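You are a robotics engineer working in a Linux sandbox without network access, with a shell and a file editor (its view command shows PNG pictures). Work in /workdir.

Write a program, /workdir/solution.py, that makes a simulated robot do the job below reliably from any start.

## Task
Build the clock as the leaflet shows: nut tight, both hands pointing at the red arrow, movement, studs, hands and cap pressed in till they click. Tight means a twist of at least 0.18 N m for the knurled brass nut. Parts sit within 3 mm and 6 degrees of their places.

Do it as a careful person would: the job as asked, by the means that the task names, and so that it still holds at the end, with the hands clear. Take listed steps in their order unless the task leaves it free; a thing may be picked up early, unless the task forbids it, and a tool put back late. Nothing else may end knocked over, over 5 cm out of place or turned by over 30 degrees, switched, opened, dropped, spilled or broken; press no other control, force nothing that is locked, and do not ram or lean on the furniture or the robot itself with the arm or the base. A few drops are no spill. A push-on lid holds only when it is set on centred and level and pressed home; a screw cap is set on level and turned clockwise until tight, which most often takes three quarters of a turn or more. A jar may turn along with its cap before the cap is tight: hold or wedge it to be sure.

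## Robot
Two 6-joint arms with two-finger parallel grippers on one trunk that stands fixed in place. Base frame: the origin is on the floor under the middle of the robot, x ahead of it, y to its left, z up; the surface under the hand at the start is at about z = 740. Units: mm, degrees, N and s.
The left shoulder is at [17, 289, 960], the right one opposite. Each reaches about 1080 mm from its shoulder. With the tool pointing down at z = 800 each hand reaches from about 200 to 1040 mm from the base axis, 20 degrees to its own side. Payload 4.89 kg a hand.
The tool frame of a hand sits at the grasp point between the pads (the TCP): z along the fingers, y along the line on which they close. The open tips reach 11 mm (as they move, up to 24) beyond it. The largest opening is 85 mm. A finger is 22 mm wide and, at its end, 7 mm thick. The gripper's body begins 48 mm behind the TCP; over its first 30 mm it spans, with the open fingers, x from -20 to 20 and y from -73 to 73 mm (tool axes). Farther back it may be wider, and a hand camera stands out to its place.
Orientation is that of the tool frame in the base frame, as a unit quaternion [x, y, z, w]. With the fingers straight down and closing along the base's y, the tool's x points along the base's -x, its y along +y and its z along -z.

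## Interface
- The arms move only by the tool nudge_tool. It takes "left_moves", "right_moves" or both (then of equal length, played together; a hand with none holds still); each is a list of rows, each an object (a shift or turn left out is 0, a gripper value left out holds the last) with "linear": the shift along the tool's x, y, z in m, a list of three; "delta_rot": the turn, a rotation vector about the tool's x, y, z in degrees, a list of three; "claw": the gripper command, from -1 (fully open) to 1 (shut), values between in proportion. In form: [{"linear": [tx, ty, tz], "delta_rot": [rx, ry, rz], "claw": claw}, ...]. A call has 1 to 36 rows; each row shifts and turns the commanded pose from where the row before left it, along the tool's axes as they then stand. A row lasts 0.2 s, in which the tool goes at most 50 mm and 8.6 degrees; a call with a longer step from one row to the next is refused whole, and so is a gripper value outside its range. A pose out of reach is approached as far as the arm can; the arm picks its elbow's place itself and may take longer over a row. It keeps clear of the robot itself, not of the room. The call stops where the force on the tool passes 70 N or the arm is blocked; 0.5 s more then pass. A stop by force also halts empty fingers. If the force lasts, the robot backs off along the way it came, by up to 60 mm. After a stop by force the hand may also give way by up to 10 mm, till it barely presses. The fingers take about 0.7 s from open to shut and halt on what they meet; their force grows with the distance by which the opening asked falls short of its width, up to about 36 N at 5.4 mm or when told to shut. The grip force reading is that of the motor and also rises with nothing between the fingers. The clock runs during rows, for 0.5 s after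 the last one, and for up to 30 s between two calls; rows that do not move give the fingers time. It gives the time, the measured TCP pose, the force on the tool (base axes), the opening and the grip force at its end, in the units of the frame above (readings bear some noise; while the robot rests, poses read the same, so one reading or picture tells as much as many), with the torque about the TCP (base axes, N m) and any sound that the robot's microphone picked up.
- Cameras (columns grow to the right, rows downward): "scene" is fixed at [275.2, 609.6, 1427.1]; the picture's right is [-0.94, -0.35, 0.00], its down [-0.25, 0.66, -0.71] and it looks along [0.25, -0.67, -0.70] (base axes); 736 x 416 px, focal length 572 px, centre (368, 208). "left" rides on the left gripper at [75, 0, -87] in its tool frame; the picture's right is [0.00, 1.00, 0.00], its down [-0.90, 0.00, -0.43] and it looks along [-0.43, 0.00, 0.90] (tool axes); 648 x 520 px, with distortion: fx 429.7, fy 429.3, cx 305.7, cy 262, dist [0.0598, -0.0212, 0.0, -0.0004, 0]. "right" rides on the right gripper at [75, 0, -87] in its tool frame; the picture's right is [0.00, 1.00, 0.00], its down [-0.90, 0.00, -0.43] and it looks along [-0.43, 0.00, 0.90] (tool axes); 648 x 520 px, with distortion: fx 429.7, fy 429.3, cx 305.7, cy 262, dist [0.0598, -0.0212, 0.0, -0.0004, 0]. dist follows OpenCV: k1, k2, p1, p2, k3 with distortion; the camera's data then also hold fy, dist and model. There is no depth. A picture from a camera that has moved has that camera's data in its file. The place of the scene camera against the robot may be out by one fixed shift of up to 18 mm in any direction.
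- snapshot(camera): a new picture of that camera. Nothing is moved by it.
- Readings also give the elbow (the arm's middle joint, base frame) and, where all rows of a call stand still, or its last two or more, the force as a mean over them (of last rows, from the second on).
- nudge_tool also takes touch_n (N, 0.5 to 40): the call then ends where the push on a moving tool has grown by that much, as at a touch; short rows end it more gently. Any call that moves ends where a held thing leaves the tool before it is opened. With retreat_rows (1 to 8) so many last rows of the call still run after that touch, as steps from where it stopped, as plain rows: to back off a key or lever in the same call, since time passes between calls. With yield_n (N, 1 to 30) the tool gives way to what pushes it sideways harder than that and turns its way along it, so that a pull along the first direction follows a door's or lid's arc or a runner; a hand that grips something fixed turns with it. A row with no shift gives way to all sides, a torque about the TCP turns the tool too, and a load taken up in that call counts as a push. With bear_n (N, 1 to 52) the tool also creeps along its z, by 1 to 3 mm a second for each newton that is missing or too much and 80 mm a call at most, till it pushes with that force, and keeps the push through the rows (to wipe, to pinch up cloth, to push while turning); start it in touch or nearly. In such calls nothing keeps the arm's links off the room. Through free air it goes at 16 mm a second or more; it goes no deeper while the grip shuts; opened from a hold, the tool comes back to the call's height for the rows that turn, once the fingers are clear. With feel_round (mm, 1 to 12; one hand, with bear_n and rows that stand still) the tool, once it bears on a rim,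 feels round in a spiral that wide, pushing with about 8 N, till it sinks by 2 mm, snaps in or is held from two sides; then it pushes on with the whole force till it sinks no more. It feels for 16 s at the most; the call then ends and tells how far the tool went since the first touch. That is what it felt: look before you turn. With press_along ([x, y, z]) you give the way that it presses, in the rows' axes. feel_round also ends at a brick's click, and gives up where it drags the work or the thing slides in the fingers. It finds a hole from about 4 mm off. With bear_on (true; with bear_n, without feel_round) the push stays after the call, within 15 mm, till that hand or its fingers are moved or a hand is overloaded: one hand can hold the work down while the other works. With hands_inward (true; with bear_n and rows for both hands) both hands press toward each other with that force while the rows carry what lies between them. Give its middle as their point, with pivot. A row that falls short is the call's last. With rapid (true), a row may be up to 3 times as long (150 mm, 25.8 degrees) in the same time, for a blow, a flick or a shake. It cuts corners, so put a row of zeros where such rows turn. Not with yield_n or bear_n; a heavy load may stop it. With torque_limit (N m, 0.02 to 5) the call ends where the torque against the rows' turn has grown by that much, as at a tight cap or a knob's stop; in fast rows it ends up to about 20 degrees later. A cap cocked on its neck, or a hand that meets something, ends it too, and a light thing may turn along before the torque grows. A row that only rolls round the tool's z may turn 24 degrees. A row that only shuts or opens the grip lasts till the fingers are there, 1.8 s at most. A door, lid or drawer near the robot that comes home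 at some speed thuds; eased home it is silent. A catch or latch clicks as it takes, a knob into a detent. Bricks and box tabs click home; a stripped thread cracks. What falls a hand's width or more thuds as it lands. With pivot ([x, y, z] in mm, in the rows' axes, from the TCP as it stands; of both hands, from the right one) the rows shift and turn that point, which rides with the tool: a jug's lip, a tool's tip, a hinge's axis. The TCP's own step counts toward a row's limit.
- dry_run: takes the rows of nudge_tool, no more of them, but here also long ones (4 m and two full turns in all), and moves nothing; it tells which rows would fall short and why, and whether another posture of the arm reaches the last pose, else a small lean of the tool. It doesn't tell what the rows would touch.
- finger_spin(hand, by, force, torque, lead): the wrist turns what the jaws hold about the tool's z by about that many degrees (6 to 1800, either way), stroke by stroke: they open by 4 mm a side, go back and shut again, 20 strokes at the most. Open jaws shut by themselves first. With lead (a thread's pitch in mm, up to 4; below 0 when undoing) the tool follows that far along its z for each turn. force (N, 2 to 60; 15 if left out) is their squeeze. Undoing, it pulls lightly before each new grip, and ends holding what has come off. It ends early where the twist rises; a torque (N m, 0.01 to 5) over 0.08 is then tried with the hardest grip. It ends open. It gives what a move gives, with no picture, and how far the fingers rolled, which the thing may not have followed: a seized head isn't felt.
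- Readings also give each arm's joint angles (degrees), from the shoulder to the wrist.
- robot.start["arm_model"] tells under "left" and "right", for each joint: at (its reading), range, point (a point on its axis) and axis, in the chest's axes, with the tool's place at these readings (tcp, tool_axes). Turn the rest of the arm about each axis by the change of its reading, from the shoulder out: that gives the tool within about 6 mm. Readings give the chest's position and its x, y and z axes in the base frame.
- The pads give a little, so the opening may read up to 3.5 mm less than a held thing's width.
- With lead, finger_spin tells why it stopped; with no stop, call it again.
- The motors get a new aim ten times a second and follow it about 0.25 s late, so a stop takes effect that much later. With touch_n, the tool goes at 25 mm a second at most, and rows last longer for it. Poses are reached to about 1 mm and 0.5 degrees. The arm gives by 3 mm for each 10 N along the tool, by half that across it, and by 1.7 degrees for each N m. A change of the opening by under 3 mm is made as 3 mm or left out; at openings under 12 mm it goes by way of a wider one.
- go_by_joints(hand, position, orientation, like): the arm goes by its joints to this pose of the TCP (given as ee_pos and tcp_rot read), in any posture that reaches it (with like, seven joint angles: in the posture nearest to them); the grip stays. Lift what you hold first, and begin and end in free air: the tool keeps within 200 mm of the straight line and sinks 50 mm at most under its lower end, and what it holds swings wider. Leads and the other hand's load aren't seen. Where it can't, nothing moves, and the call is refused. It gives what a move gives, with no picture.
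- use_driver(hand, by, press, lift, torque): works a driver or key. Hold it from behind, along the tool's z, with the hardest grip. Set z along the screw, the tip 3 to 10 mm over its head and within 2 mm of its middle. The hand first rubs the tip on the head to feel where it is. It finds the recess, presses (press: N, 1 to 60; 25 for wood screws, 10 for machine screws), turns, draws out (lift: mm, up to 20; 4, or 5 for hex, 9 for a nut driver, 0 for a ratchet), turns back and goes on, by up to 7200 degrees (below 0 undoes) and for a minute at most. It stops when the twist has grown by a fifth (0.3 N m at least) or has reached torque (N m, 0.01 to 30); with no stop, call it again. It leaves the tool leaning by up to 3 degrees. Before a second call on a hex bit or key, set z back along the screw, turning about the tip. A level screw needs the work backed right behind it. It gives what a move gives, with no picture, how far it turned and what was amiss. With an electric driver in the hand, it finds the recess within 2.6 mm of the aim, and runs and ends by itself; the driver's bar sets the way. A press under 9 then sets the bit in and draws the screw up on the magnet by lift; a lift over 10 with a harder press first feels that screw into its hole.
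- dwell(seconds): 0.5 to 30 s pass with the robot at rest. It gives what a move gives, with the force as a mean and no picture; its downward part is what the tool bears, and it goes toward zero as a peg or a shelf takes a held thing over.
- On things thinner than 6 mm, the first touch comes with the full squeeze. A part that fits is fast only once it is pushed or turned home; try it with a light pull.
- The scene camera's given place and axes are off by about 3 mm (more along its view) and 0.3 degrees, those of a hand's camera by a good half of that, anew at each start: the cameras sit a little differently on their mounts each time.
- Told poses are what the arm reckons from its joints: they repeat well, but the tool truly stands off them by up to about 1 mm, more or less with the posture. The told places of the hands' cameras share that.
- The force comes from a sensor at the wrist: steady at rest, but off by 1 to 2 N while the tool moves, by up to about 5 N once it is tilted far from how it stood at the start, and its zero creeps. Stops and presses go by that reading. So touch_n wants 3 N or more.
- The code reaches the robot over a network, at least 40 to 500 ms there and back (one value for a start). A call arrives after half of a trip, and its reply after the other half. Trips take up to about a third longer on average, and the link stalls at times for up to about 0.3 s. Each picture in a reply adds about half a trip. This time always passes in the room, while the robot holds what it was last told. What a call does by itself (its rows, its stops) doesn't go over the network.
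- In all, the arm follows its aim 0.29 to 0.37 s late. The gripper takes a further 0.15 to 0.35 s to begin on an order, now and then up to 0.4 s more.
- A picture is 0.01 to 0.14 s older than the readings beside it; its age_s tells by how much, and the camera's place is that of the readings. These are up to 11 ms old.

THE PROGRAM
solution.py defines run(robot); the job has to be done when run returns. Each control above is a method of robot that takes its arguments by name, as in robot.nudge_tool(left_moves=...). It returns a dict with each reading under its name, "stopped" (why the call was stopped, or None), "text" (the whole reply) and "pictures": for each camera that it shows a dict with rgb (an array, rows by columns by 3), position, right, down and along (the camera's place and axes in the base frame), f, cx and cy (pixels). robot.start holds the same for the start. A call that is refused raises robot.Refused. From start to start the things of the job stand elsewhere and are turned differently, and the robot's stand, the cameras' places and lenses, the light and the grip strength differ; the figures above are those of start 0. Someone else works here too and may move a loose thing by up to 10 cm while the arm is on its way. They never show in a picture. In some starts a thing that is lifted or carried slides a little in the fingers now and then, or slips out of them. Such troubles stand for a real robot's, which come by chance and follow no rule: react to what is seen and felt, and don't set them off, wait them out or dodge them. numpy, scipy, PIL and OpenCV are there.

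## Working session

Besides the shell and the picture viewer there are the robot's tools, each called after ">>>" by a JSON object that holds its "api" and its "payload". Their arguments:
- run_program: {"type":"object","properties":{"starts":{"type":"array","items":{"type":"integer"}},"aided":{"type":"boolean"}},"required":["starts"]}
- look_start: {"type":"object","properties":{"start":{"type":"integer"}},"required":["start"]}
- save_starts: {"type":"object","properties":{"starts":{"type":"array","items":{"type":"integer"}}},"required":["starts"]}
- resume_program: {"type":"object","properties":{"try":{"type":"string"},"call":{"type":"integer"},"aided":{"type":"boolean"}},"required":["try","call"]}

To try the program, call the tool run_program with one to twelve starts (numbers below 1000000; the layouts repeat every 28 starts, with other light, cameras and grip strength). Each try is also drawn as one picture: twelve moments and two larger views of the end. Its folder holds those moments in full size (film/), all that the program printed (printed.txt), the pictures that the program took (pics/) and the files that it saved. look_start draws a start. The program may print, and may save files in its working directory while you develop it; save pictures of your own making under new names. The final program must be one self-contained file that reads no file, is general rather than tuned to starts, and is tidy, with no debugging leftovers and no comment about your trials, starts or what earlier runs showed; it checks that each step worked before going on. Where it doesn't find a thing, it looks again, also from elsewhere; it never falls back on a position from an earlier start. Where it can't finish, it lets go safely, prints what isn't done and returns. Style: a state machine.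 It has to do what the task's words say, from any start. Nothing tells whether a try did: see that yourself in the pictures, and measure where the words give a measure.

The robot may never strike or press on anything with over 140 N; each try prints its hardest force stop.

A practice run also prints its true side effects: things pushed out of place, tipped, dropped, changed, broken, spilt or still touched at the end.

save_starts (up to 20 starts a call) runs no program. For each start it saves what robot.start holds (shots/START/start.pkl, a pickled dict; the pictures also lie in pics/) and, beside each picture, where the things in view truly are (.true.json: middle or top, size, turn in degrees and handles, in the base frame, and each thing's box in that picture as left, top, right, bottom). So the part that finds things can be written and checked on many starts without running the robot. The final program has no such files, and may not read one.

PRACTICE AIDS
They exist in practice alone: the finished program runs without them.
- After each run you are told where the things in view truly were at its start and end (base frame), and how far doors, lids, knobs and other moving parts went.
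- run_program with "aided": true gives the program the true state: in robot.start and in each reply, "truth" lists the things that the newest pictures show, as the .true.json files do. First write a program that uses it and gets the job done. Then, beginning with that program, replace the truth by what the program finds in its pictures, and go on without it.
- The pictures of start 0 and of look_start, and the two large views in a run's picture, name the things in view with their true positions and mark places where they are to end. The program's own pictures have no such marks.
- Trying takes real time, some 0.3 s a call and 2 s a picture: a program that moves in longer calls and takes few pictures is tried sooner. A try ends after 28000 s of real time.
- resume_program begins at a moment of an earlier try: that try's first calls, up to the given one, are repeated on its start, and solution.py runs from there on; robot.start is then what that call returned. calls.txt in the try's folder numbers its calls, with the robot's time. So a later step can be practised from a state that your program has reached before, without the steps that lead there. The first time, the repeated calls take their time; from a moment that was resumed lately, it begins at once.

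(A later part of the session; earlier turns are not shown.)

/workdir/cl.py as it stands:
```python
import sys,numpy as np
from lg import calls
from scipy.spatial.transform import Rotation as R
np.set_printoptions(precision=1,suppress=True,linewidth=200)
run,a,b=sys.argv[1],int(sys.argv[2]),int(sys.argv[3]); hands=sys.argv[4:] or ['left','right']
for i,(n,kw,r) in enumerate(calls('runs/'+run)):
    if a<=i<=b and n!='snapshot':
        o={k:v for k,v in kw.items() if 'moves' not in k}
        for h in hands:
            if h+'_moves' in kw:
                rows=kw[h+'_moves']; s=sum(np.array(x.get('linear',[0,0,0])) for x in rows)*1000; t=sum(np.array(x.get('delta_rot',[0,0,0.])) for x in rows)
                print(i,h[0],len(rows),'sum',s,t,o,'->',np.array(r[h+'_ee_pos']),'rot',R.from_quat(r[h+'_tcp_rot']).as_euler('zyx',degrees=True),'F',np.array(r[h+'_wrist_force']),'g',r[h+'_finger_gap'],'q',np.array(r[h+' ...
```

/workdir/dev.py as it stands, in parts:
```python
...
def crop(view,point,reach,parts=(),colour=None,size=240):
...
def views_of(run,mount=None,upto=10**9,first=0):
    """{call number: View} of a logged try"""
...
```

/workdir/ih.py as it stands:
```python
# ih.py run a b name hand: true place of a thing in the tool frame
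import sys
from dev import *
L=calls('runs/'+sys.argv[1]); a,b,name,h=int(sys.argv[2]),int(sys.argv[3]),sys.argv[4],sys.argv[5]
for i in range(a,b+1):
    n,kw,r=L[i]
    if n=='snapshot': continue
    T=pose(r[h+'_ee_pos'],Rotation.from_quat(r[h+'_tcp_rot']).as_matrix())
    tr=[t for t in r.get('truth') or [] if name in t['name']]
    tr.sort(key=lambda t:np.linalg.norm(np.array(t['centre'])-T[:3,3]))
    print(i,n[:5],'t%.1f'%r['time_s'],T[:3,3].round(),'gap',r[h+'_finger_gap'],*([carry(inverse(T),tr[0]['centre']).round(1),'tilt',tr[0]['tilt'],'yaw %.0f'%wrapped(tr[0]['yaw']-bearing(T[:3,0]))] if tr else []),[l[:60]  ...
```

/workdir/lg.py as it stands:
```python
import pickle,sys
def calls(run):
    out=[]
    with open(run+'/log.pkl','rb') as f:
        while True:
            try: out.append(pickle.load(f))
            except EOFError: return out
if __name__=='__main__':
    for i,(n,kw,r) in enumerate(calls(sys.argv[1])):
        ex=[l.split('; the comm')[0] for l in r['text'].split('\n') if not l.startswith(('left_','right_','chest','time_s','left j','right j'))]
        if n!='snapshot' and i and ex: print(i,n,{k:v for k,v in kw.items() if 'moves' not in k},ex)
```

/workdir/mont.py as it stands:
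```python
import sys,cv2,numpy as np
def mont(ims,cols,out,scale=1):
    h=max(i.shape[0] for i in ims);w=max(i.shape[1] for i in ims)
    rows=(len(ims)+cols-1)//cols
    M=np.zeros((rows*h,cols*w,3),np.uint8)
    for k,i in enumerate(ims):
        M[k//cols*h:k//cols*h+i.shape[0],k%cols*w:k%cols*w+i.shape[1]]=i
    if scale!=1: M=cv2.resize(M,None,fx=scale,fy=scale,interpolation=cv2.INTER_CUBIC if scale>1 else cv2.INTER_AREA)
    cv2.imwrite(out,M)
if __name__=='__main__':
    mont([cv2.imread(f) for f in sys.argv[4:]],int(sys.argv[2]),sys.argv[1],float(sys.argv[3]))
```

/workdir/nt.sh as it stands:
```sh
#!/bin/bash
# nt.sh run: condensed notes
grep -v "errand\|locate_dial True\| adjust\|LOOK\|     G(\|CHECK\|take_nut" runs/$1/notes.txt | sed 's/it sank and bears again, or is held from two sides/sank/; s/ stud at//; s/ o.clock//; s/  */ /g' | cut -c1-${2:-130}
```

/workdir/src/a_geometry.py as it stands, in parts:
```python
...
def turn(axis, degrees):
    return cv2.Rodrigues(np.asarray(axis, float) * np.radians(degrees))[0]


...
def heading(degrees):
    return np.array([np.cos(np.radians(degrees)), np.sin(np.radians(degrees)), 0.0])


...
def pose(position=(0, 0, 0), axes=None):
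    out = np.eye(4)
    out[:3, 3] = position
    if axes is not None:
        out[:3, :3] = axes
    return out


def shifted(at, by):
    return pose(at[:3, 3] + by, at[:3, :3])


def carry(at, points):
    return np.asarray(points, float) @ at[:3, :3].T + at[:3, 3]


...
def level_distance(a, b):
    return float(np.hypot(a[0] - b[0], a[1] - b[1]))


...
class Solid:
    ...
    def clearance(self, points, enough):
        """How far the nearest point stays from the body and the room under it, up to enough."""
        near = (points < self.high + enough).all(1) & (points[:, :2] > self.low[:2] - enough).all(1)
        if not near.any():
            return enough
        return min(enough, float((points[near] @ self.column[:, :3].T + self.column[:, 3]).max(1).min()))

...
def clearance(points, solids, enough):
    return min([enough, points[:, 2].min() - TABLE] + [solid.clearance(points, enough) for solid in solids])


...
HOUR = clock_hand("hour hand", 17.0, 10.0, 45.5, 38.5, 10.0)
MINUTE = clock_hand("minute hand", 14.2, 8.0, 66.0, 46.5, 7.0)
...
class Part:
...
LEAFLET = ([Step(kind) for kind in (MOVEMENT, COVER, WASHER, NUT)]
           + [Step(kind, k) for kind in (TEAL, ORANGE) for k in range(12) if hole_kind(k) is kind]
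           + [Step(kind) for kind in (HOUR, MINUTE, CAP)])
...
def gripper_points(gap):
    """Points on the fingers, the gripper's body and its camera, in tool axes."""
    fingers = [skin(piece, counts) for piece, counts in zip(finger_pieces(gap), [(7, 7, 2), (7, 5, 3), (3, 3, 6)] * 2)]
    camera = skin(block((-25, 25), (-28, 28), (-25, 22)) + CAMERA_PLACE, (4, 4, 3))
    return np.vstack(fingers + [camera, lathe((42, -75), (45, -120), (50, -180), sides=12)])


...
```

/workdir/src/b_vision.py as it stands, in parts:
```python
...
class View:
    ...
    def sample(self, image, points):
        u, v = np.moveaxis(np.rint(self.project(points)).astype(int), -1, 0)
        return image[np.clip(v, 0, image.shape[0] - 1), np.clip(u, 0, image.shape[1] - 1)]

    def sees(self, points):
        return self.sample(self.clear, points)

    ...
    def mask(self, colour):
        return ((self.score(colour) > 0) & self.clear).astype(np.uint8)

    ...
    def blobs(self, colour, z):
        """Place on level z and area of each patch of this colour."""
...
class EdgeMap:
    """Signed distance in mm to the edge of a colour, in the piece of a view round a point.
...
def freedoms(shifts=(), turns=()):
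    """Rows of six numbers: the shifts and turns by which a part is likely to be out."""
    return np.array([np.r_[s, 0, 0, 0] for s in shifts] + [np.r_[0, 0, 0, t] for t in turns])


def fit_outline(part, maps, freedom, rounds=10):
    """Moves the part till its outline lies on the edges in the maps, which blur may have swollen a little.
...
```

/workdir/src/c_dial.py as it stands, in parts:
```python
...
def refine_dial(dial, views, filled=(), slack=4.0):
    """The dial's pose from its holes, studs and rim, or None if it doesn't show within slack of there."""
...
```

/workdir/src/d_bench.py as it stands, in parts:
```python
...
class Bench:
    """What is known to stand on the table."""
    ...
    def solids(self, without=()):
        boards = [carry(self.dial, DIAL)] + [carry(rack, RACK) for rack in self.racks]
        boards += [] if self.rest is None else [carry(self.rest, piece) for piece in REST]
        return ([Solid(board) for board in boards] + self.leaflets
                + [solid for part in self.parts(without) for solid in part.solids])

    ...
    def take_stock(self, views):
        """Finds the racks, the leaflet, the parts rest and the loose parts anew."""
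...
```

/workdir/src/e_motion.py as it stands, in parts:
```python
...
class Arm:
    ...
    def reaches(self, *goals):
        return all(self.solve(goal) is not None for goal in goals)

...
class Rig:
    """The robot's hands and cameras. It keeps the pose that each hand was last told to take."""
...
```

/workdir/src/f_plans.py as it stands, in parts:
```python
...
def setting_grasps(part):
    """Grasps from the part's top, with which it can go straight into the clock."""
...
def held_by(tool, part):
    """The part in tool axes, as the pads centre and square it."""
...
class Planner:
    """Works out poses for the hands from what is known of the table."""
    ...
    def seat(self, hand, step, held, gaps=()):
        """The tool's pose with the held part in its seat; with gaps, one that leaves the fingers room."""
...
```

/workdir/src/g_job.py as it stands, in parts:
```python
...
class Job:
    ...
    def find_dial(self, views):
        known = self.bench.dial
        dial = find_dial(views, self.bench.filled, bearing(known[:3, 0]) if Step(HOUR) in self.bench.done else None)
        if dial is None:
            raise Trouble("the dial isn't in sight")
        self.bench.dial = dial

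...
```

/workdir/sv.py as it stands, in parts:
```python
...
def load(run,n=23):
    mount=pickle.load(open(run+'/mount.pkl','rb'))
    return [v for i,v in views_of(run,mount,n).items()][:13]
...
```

View /workdir/v/m.png

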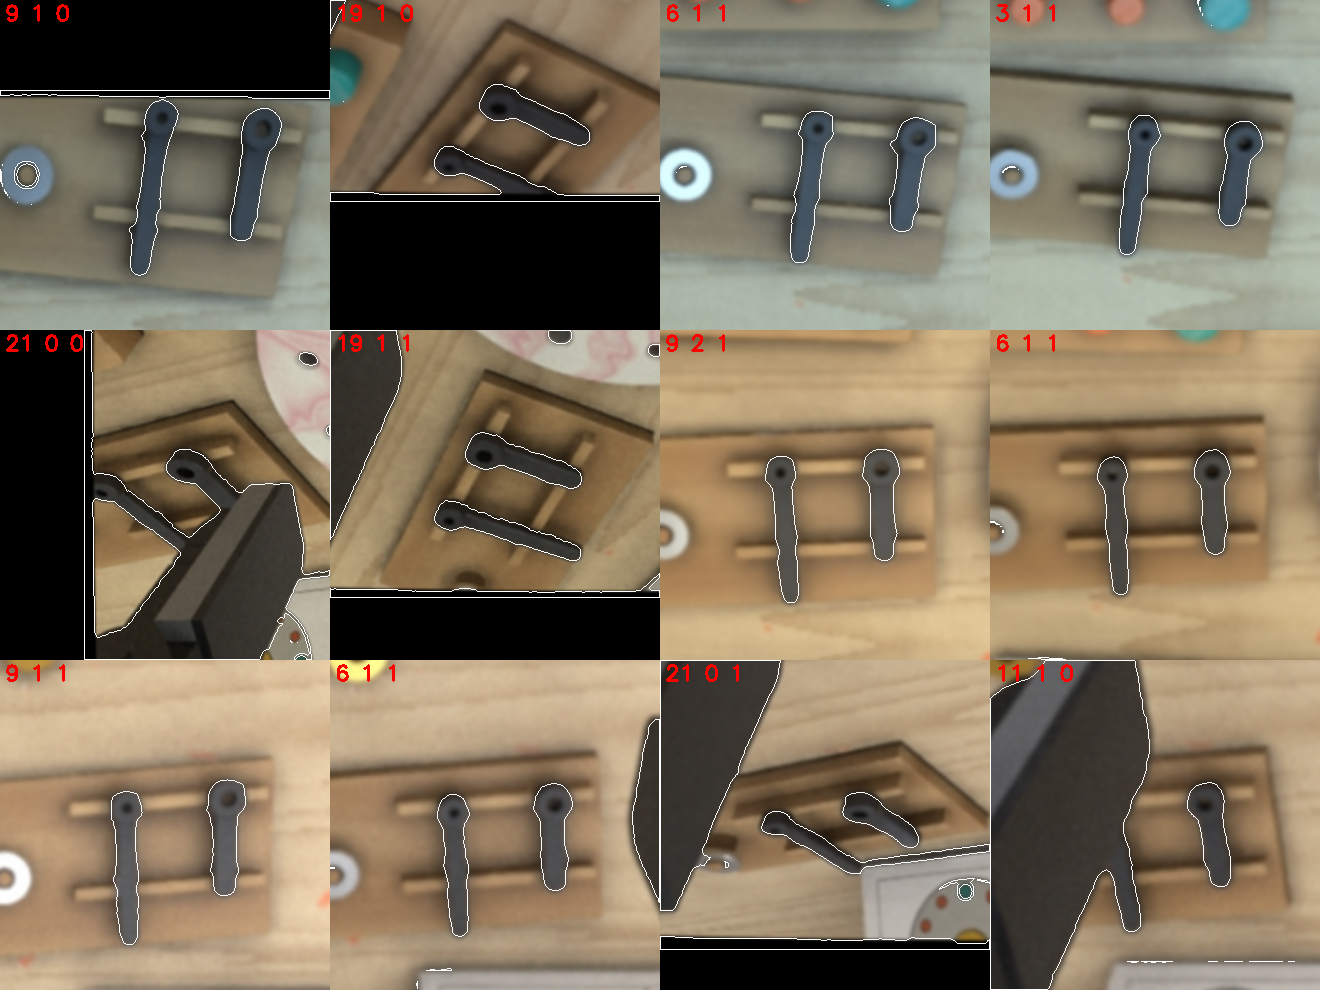

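```bash
cd /workdir; cat > t.py <<'E'
from dev import *
import pickle
class Rob:
    def __init__(s,run): s.start=calls(run)[0][2]
for run,a,b in (('025_start4',459,469),('025_start27',501,511),('025_start4',475,485)):
    m=pickle.load(open(f'runs/{run}/mount.pkl','rb'))
    vs=[v for i,v in views_of('runs/'+run,m,b,a).items() if i>=a]
    be=Bench(); be.done=LEAFLET[:16]; be.dial=find_dial(vs,be.filled)
    if be.dial is None: print('no dial'); mont([np.uint8(v.rgb*(0.5+0.5*v.mask('pale'))[...,None])[:,:,::-1] for v in vs],4,'v/m.png',0.5); continue
    be.take_stock(vs)
    pl=Planner(Rig(Rob('runs/'+run)),be)
    p=[p for p in be.loose if p.kind is HOUR][0]; print(p.pose[:3,3],be.rest[:3,3])
    for g in list(setting_grasps(p))[:4]:
        pts=carry(g.tool,gripper_points(21))
        print(g.cost,[(round(s.clearance(pts,3),1),s.high.round().tolist()) for s in be.solids([p]) if s.clearance(pts,3)<3],pl.rig.arms['right'].reaches(g.tool),pl.seat('right',LEAFLET[16],held_by(g.tool,p)) is not None)
E
python3 t.py; ./nt.sh 025_start9 130 | sed -n '/SET_IN movement/,/CHECK move/p' | head -60
```

```text
[ 666.36 -129.35  755.94] [ 689.   -183.27  740.  ]
0.0 [(1.6, [672.0, -110.0, 756.0])] True True
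2.4 [(1.6, [672.0, -110.0, 756.0])] True True
2.4 [(1.6, [672.0, -110.0, 756.0])] True True
3.0 [(2.2, [672.0, -110.0, 756.0])] True True
[ 816.93 -219.72  755.91] [ 846.77 -269.03  740.  ]
0.0 [(1.5, [823.0, -200.0, 756.0])] True True
2.4 [(1.5, [823.0, -200.0, 756.0])] True True
2.4 [(1.5, [823.0, -200.0, 756.0])] True True
3.0 [(2.2, [823.0, -200.0, 756.0])] True True
no dial
[41] SET_IN movement t102
[43] fit_held moved [-0.7 -0.1 -0.9] turn 2.1 m0.30 err[-0.3 -0.6 -0.4] y-5 t0
[45] touch 7N 13.6 stop
[46] feel_in [-0.1, 0.4, -0.6] z795.8
[49] fit_held moved [-0.4 -0. -0.6] turn 2.3 m0.30 err[-0.2 -1.5 -0.2] y-7 t5
[51] touch 7N 13.8 stop
[52] feel_in [-7.8, -4.9, 0.9] z796.7
[55] fit_held moved [0.2 0. 0.3] turn 4.8 m0.31 err[-0.1 -2.1 -0. ] y2 t2
[57] touch 7N 13.4 stop
[58] feel_in [-2.7, -2.0, 0.3] z796.2
[59] movement: it doesn't go into its seat
[59] RECOVER movement t177
[60] SET_ASIDE movement t179
[62] touch 4N 5.6 stop
[64] SURVEY movement t188
[75] take_stock dial [741. 37.4 739.7] b175.6 racks 2 rest True n=19 cov(774,322,5 t0 m0.09) mov(540,2,7 t0 m0.14) tea(589,-241,14
[79] look_closer move([540.4 2.9 739.3] t0 b102 m0.08) err[ 1.3 0. -0.6] y13 t0
[79] PICK movement t240
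[83] touch 5N -0.7 
[84] grip left 9.6 31N
[85] SET_IN movement t253
[87] fit_held moved [-0.5 0.5 -0.7] turn 2.0 m0.13 err[ 0.5 0.8 -0.2] y86 t0
[89] touch 7N 11.9 stop
[90] feel_in [0.5, -0.1, -6.2] | snap | sank z788.8
[93] fit_seat movement m0.22 d0.6 turn -0.8
[97] look_closer oran([750.2 313.2 758.3] t92 b13 m0.06) err[0.6 1.4 0.1] y14 t92
[97] PICK cover t284
[101] touch 5N -0.1 
[102] grip left 15.1 32N
[103] SET_ASIDE cover t295
[105] touch 4N 5.4 stop
[111] look_closer cove([774. 322.3 740.2] t0 b0 m0.07) err[-0. 1.3 0.2] y-81 t0
[111] PICK cover t312
[115] touch 5N -0.6 
[116] grip left 56.9 32N
[117] SET_IN cover t323
[119] fit_held moved [-0.1 0.4 -0.2] turn 0.0 m0.08 err[ 0. 0.3 -0.2] y-85 t0
[121] touch 7N 6.2 stop
[124] fit_seat cover m0.10 d0.3 turn 0.0
[128] look_closer wash([ 776.8 -227.1 756.5] t0 b0 m0.02) err[ 0.8 -0.1 -0. ] y-96 t0
[128] PICK washer t346
[132] touch 5N -0.6 
[133] grip right 24.0 32N
[134] SET_IN washer t358
[136] fit_held moved [-0.3 -0.2 -0.4] turn 0.0 m0.00 err[ 0.5 -0.2 -0.4] y-85 t3
[138] touch 7N 5.8 stop
[141] fit_seat washer m0.03 d0.1 turn 0.0
[145] look_closer nut([ 719.3 -370.3 740. ] t0 b0 m0.05) err[ 0.3 -0.3 0. ] y105 t0
[145] PICK nut t380
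[149] touch 5N -0.5 
[150] grip right 28.1 32N
[151] SET_IN nut t390
[153] fit_held moved [-0.2 -0.2 -0.3] turn 0.0 m0.10
[155] touch 7N 6.3 stop
[157] TIGHTEN nut t404
[161] touch 4N 12.6 stop
[161] feel_top 8.58
[165] grip right 28.1 32N
[169] grip right 28.1 32N
[173] grip right 28.1 32N
```

View /workdir/v/m.png

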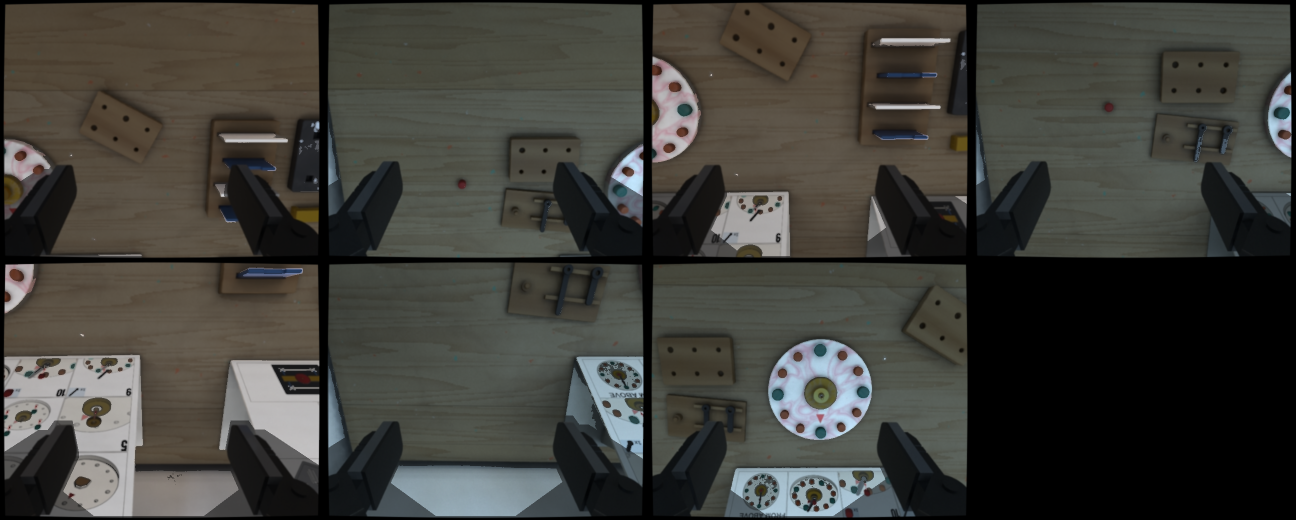

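```bash
cd /workdir; for x in "025_start4 45[0-9]" "025_start27 49[0-9]\|500" "025_start43 45[2-7]"; do set -- $x; grep "^\[\($2\)\]" runs/$1/notes.txt | tail -5 | cut -c1-170; done; cat > t.py <<'E'
from dev import *
import pickle
run,a,b='025_start4',475,485
m=pickle.load(open(f'runs/{run}/mount.pkl','rb'))
vs=[v for i,v in views_of('runs/'+run,m,b,a).items() if i>=a]
top=np.array([631,35,756.])
for v in vs:
    print([(round(level_distance(p,top),1),round(a)) for p,a in v.blobs('red',756) if level_distance(p,top)<70], (v.sample(np.moveaxis(v.logs,0,-1),top+48*heading(2))-v.wood).round(2), v.sees(top+48*heading(2)))
print(refine_dial(pose((631,35,740),turn(Z,2)),vs,range(12),8.0))
E
python3 t.py
```

```text
[458]    look_closer minu([ 663.2 -173.8  752.4] t0 b-6 m0.20)
[458]    errand None
[458] hour hand: none is in sight that can be grasped
[458] RECOVER hour hand t905
[458] SURVEY hour hand t905
[500]    look_closer minu([ 820.  -265.5  752.1] t0 b3 m0.18)
[500]    errand None
[500] hour hand: none is in sight that can be grasped
[500] RECOVER hour hand t920
[500] SURVEY hour hand t920
[457]    look_closer minu([ 777.5 -168.   752.2] t0 b5 m0.20)
[457]    errand None
[457] minute hand: none is in sight that can be grasped
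[457] RECOVER minute hand t954
[457] SURVEY minute hand t954
[] [ 0.74 -0.22 -1.07] False
[] [ 0.03 -0.12 -3.66] False
[] [-0.13 -0.21 -3.63] False
[] [ 0.03 -0.12 -3.66] False
[] [-0.13 -0.21 -3.63] False
[] [ 0.03 -0.12 -3.66] False
[(48.8, 81)] [ 0.63 -0.25 -0.51] True
[[  1.    -0.03   0.   631.25]
 [  0.03   1.     0.    35.28]
 [  0.     0.     1.   741.01]
 [  0.     0.     0.     1.  ]]
```

```bash
cd /workdir; grep -h "look_closer \(hour\|minu\)" runs/025_*/notes.txt | cut -c1-110; cat > t.py <<'E'
from dev import *
import pickle
ims=[]
for run,a,b,k,p,br in (('025_start4',454,458,MINUTE,(663.2,-173.8,752.4),-6),('025_start43',453,457,MINUTE,(777.5,-168,752.2),5)):
    m=pickle.load(open(f'runs/{run}/mount.pkl','rb'))
    vs=[v for i,v in views_of('runs/'+run,m,b,a).items() if i>=a][-2:]
    p=Part(k,pose(p,turn(Z,br)))
    maps=[EdgeMap(v,k,p.middle) for v in vs]
    fits=[fit_outline(Part(k,shifted(p.pose,(z-p.pose[2,3])*Z)),maps,freedoms([8*X,8*Y,0.01*Z],[25*Z])) for z in (750,752,754,756,758)]
    print([(f.pose[:3,3].round(1),round(f.misfit,2)) for f in fits])
    ims+=[crop(v,p.middle+28*X,52,[fits[3]],'dark',size=400) for v in vs]
mont(ims,4,'v/m.png')
E
python3 t.py
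```

```text
[551]    look_closer hour([ 775.3 -188.9  756.2] t0 b-8 m0.14)
[579]    look_closer minu([ 769.  -233.6  756.1] t0 b-7 m0.12)
[470]    look_closer hour([ 781.6 -224.2  755.6] t0 b-14 m0.16)
[495]    look_closer hour([ 769.3 -220.5  755.9] t0 b-14 m0.10)
[515]    look_closer minu([ 770.9 -267.9  755.8] t0 b-14 m0.16)
[469]    look_closer hour([ 828.9 -185.7  756. ] t0 b-0 m0.16)
[489]    look_closer minu([ 828.9 -230.6  756. ] t0 b-0 m0.18)
[496]    look_closer hour([ 818.2 -220.4  752.2] t0 b3 m0.15)
[500]    look_closer minu([ 820.  -265.5  752.1] t0 b3 m0.18)
[531]    look_closer hour([ 817.6 -220.5  755.6] t0 b3 m0.16)
[550]    look_closer minu([ 819.4 -265.5  756.1] t0 b2 m0.16)
[478]    look_closer hour([ 756.3 -184.8  755.9] t0 b0 m0.14)
[497]    look_closer minu([ 756.1 -230.   756.1] t0 b0 m0.15)
[454]    look_closer hour([ 667.1 -129.   752.6] t0 b-5 m0.22)
[458]    look_closer minu([ 663.2 -173.8  752.4] t0 b-6 m0.20)
[438]    look_closer hour([ 772.7 -123.4  755.2] t0 b4 m0.19)
[457]    look_closer minu([ 777.5 -168.   752.2] t0 b5 m0.20)
[472]    look_closer minu([ 777.  -168.3  755.7] t0 b5 m0.16)
[500]    look_closer hour([ 759.  -122.8  755.9] t0 b-6 m0.12)
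[519]    look_closer minu([ 754.6 -167.7  756.1] t0 b-6 m0.14)
[(array([ 664.2, -173.5,  750. ]), 0.28), (array([ 663.3, -173.7,  752. ]), 0.19), (array([ 662.2, -174. ,  754. ]), 0.17), (array([ 661.9, -174.3,  756. ]), 0.23), (array([ 661.4, -174.4,  758. ]), 0.32)]
[(array([ 777.9, -167.7,  750. ]), 0.21), (array([ 777.5, -167.9,  752. ]), 0.18), (array([ 777. , -168.1,  754. ]), 0.18), (array([ 776.7, -168.2,  756. ]), 0.23), (array([ 776.4, -168.3,  758. ]), 0.27)]
```

View /workdir/v/m.png

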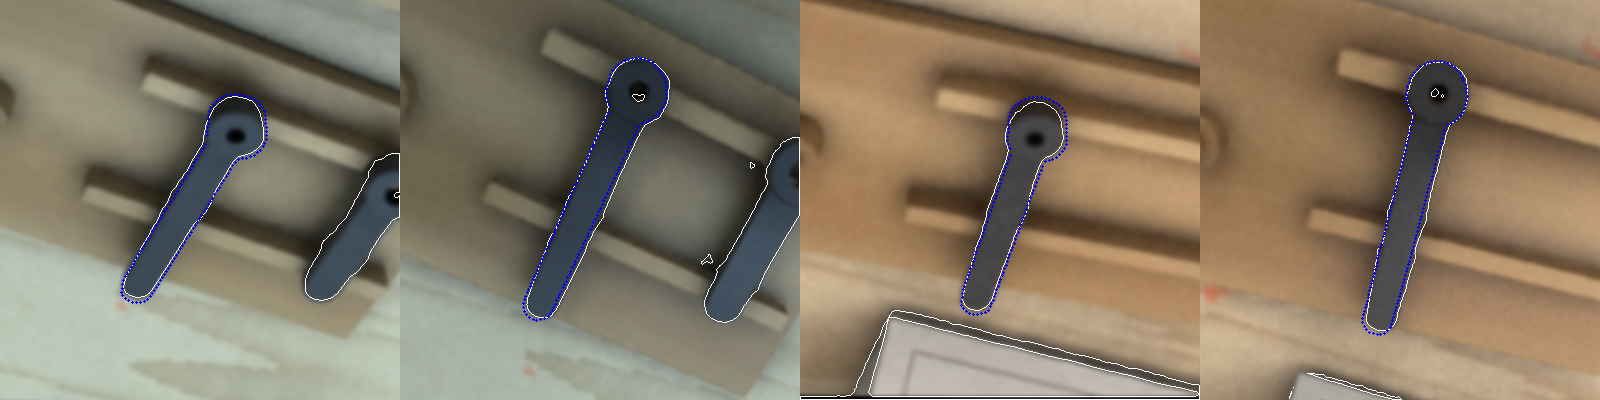

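```bash
cd /workdir; for x in "025_start16 416 424" "025_start27 378 386" "025_start27 411 419" "025_start11 76 84" "025_start11 206 214" "025_start35 425 437" "025_start35 46 54" "025_start13 468 478"; do set -- $x; echo "== $1"; awk -F'[][]' -v a=$2 -v b=$3 '$2>=a && $2<=b' runs/$1/notes.txt | tr -s ' ' | cut -c1-140; done; python3 cl.py 025_start16 421 424 2>&1 | cut -c1-250;  python3 cl.py 025_start27 416 419 2>&1 | cut -c1-250
```

```text
== 025_start16
[417] fit_held moved [ 0.9 -0.4 -0.7] turn 0.0 m0.03 err[ 0.7 1.2 -1.5] y-50 t100
[418] touch 6N 0.2 
[419] grip left 15.1 44N
[422] SET_IN orange stud at 11 o'clock t920
[424] orange stud at 11 o'clock: a hand didn't get to its place
[424] RECOVER orange stud at 11 o'clock t925
[424] SET_ASIDE orange stud at 11 o'clock t925
== 025_start27
[381] look_closer oran([ 699.7 -348. 751.3] t180 b0 m0.11) err[-0.3 -0. -0.7] y167 t180
[381] G(right PASS_ON c16 open16 lean0 oran([ 699.7 -348. 751.3] t180 b0 m0.11))
[381] PICK orange stud at 10 o'clock t717
[383] adjust [0.1 0.4 0. ] m0.30
[385] touch 5N 0.2 
[386] grip right 0.0 32N
[386] orange stud at 10 o'clock: the fingers closed to 0 mm, not to 6 mm
[386] RECOVER orange stud at 10 o'clock t726
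== 025_start27
[412] fit_held moved [1.1 0.1 0.3] turn 0.0 m0.02 err[ 2.6 2.2 -1.3] y169 t100
[413] touch 6N 0.2 
[414] grip left 14.8 39N
[417] SET_IN orange stud at 10 o'clock t780
[419] orange stud at 10 o'clock: a hand didn't get to its place
[419] RECOVER orange stud at 10 o'clock t786
[419] SET_ASIDE orange stud at 10 o'clock t786
== 025_start11
[79] look_closer nut([ 510.1 -335.3 739.7] t0 b0 m0.07)
[79] G(right SET_IN c0 open38 lean0 nut([ 510.1 -335.3 739.7] t0 b0 m0.07))
[79] PICK nut t184
[81] adjust [ 0. 0.1 -0. ] m0.06
[83] touch 5N -0.2 
[84] grip right 0.0 17N
[84] nut: the fingers closed to 0 mm, not to 28 mm
[84] RECOVER nut t194
== 025_start11
[209] look_closer teal([ 566.8 -299.3 768.6] t180 b0 m0.11) err[-0.2 -1.3 7.6] y-5 t6
[209] G(right PASS_ON c15 open19 lean0 teal([ 566.8 -299.3 768.6] t180 b0 m0.11))
[209] PICK teal stud at 6 o'clock t479
[211] adjust [ 0.3 -0. -0.1] m0.19
[213] touch 5N 0.4 
[214] grip right 0.0 18N
[214] teal stud at 6 o'clock: the fingers closed to 0 mm, not to 9 mm
[214] RECOVER teal stud at 6 o'clock t490
== 025_start35
[425] adjust [0. 0.1 0. ] m0.10
[427] touch 5N -0.1 
[428] grip right 21.1 32N
[429] SET_ASIDE orange stud at 11 o'clock t797
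[431] touch 4N 16.7 stop
[433] errand G(right PASS_ON c16 open21 lean2 oran([ 554.9 -243. 758.8] t92 b30 m0.00))
[433] LOOK orange stud at 11 o'clock t804
[437] look_closer None
[437] orange stud at 11 o'clock: the orange stud isn't where it was seen
[437] RECOVER orange stud at 11 o'clock t809
[437] SURVEY orange stud at 11 o'clock t809
== 025_start35
[46] look_closer cove([778.1 255.2 740.5] t0 b0 m0.06) err[0.1 0.2 0.5] y-178 t0
[46] G(left SET_IN c0 open67 lean0 cove([778.1 255.2 740.5] t0 b0 m0.06))
[46] PICK cover t98
[48] adjust [ 0. -0. 0.1] m0.05
[50] touch 5N 0.1 
[51] grip left 56.8 31N
[52] cover: it has shifted in the fingers
[52] RECOVER cover t107
[53] SET_ASIDE cover t109
[54] cover: it slipped out of the fingers
[54] RECOVER cover t110
== 025_start13
[470] look_closer hour([ 781.6 -224.2 755.6] t0 b-14 m0.16)
[470] G(right SET_IN c1 open27 lean0 hour([ 781.6 -224.2 755.6] t0 b-14 m0.16))
[470] PICK hour hand t919
[472] adjust [ 0.1 -0.1 -0. ] m0.12
[474] touch 5N 0.1 
[475] grip right 16.8 37N
[476] hour hand: it has shifted in the fingers
[476] RECOVER hour hand t931
[477] SET_ASIDE hour hand t932
[478] hour hand: it slipped out of the fingers
[478] RECOVER hour hand t934
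421 l 2 sum [  6.8  -0.  -39.4] [0. 0. 0.] {} -> [565.6  79.4 903.5] rot [-10.  -39.1  77.1] F [ 3.3 -2.1  3.7] g 15.1 q [18.  38.9 79.3] None
422 l 1 sum [  0.   0. -45.] [0. 0. 0.] {} -> [594.6 113.3 895.5] rot [-10.  -39.1  77.1] F [ 3.6 -2.   3.5] g 15.1 q [16.7 41.7 80.5] None
422 r 1 sum [  0.   0. -45.] [0. 0. 0.] {} -> [462.7  -7.8 929.2] rot [ 102.3   49.2 -105.6] F [ 3.5 -1.2  1.2] g 19.9 q [259.7  76.9  -2.1] None
423 l 16 sum [ 239.5 -160.3  -86.6] [ 98.6 -21.4   9.3] {} -> [697.5  73.9 880.6] rot [ 33.2 -53.5 122.6] F [ 2.7 -1.4  2.5] g 15.1 q [18.3 54.2 98.2] None
423 r 16 sum [  51.5 -383.1 -160.5] [24.8 81.1 23.5] {} -> [ 449.7 -170.4  956.8] rot [ 150.    46.1 -159.8] F [ 2.5 -1.   0.7] g 19.9 q [201.4  86.8  -5.8] None
424 l 12 sum [ 142.5 -141.9  -34.9] [70.8 -2.3  1.4] {} -> [700.2  73.  879.3] rot [ 35.4 -53.2 125.3] F [ 3.3 -1.9  1.8] g 15.1 q [19.2 54.9 99.3] None
424 r 12 sum [  43.  -252.1  -60. ] [ 5.8 50.5 16.9] {} -> [ 448.  -203.3  961.5] rot [ 156.4   41.9 -167.2] F [ 2.4 -0.6  0. ] g 19.9 q [186.2  87.4  -7.7] None
416 l 3 sum [  6.8   0.1 -39.4] [0. 0. 0.] {} -> [567.1  79.1 900.9] rot [ -9.9 -39.4  77.2] F [-0.1 -0.1 -2.9] g 14.8 q [17.9 39.1 79.2] None
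417 l 1 sum [  0.   0. -45.] [0. 0. 0.] {} -> [595.3 113.5 893.1] rot [ -9.9 -39.4  77.2] F [-0.1  0.1 -2.9] g 14.8 q [16.6 41.9 80.4] None
417 r 1 sum [  0.   0. -45.] [0. 0. 0.] {} -> [463.   -7.8 928.1] rot [ 101.6   49.1 -105.6] F [ 0.8 -0.6 -2. ] g 20.2 q [260.   77.1  -2.6] None
418 l 18 sum [309.9 -17.9  24.4] [ 99.6   0.2 -22.3] {} -> [674.1   1.4 873.7] rot [ 43.1 -53.1 148.5] F [-1.1  0.9 -2.1] g 14.8 q [ 30.4  59.9 119.5] None
418 r 18 sum [  51.9 -382.9 -160.5] [24.8 81.1 23.6] {} -> [ 442.4 -268.   971.1] rot [ 166.5   31.  -176.5] F [ 0.4 -0.6  0.5] g 20.2 q [158.1  87.5 -10.7] None
419 l 11 sum [173.5  -4.5  21.4] [ 57.7  24.8 -16.9] {} -> [689.7 -21.2 869.7] rot [ 50.3 -45.3 159.9] F [-0.9 -0.1 -0.8] g 14.8 q [ 38.8  64.2 127.8] None
419 r 11 sum [  23.  -160.4  -30.3] [-0.4 31.6 11.4] {} -> [ 438.6 -332.1  983.6] rot [172.9  18.5 178.5] F [-0.1 -0.3  0.8] g 20.2 q [134.6  88.8 -15.1] None
```

```bash
cd /workdir; grep -h "take_stock" runs/025_start27/notes.txt | sed -n 2p | cut -c1-200; grep -h "take_stock" runs/025_start11/notes.txt | sed -n 2p | grep -o "nut([^)]*)"; python3 ih.py 025_start35 427 433 orange right; python3 cl.py 025_start35 429 432 right | cut -c1-200; grep "^\[44[0-9]\]" runs/025_start35/notes.txt | grep take_st | cut -c1-200; grep -A8 "^\[22[5-9]\].*take_st" runs/025_start11/notes.txt | sed 's/ora([^)]*) *//g' | cut -c1-230
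```

```text
[399]    take_stock dial [814.7 -74.6 739.5] b-177.5 racks 2 rest True n=5 ora(630,-376,6 t180 m0.02) ora(650,238,8 t92 m0.11) cap(740,-414,8 t90 m0.12) hou(817,-220,19 t0 m0.14) min(819,-265,19 t0 m0
nut(422,-376,4 t0 m0.05)
427 nudge t794.4 [ 601. -229.  766.] gap 32.0 [-5.9 -1.2 17.8] tilt 92 yaw -119 []
428 nudge t796.0 [ 601. -230.  766.] gap 21.1 [-6.  -1.1 17.8] tilt 91 yaw -177 []
429 nudge t797.4 [ 601. -230.  811.] gap 21.1 [-6.3 -0.8 17.7] tilt 91 yaw -177 []
430 nudge t799.1 [ 552. -238.  806.] gap 21.1 [-6.4 -1.  17.7] tilt 91 yaw -170 []
431 nudge t801.2 [ 552. -238.  776.] gap 0.0 [31.1 -7.5 28.3] tilt 92 yaw 163 ['stopped in row 8 (right hand): the held thing left the tool;']
432 nudge t802.6 [ 552. -238.  776.] gap 25.8 [31.1 -7.7 28.1] tilt 92 yaw 162 []
433 nudge t804.0 [ 551. -238.  831.] gap 25.8 [30.2 -7.5 83.5] tilt 92 yaw 162 []
429 r 3 sum [  0.   0. -45.] [0. 0. 0.] {} -> [ 600.8 -229.7  810.7] rot [-175.8    0.   180. ] F [-0.8 -0.4 -1.3] g 21.1 q [137.1  90.   10.1] None
430 r 4 sum [ 45.8 -19.9   5.3] [-0.  -0.  25.7] {} -> [ 552.  -237.9  805.7] rot [-150.1   -0.2 -179.9] F [-0.2  0.  -0.7] g 21.1 q [140.8  90.   35.4] None
431 r 12 sum [ 0. -0. 46.] [-0. -0.  0.] {'touch_n': 4.0} -> [ 551.8 -237.9  776.2] rot [-150.2   -0.3  179.9] F [ 0.2  0.2 -0.2] g 0.0 q [145.2  90.   35.3] stopped in row 8 (right hand): the held th
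432 r 1 sum [0 0 0] [0. 0. 0.] {} -> [ 551.9 -237.8  776. ] rot [-150.2   -0.2 -179.9] F [ 0.1  0.2 -0.2] g 25.8 q [145.3  90.   35.3] None
[448]    take_stock dial [693.4 -22.7 739.8] b109.1 racks 2 rest True n=4 ora(517,-231,8 t92 m0.05) cap(693,-394,6 t0 m0.04) hou(755,-185,19 t0 m0.07) min(755,-230,19 t0 m0.12)
[227]    take_stock dial [589.1 -16.5 740.2] b175.3 racks 2 rest True n=13 tea(557,-279,11 t92 m0.13) tea(669,-187,11 t92 m0.16) cap(775,-410,6 t0 m0.08) hou(775,-189,19 t0 m0.07) min(768,-234,19 t0 m0.10) cpu7
[227]    errand G(right SET_ASIDE c42 open28 lean0 teal([ 663.2 -186.5  750.9] t92 b0 m0.16))
[227] LOOK teal stud at 6 o'clock t506
[231]    look_closer teal([ 664.7 -186.4  750.6] t92 b1 m0.10) err[ 0.8 -0.4  0.4] y-96 t92
[231]     G(right SET_ASIDE c43 open28 lean0 teal([ 664.7 -186.4  750.6] t92 b1 m0.10))
[231] PICK teal stud at 6 o'clock t522
[233]    adjust [-0.  -0.1 -0.1] m0.09
[235]    touch 5N -0.5 
[236]    grip right 20.4 22N
```

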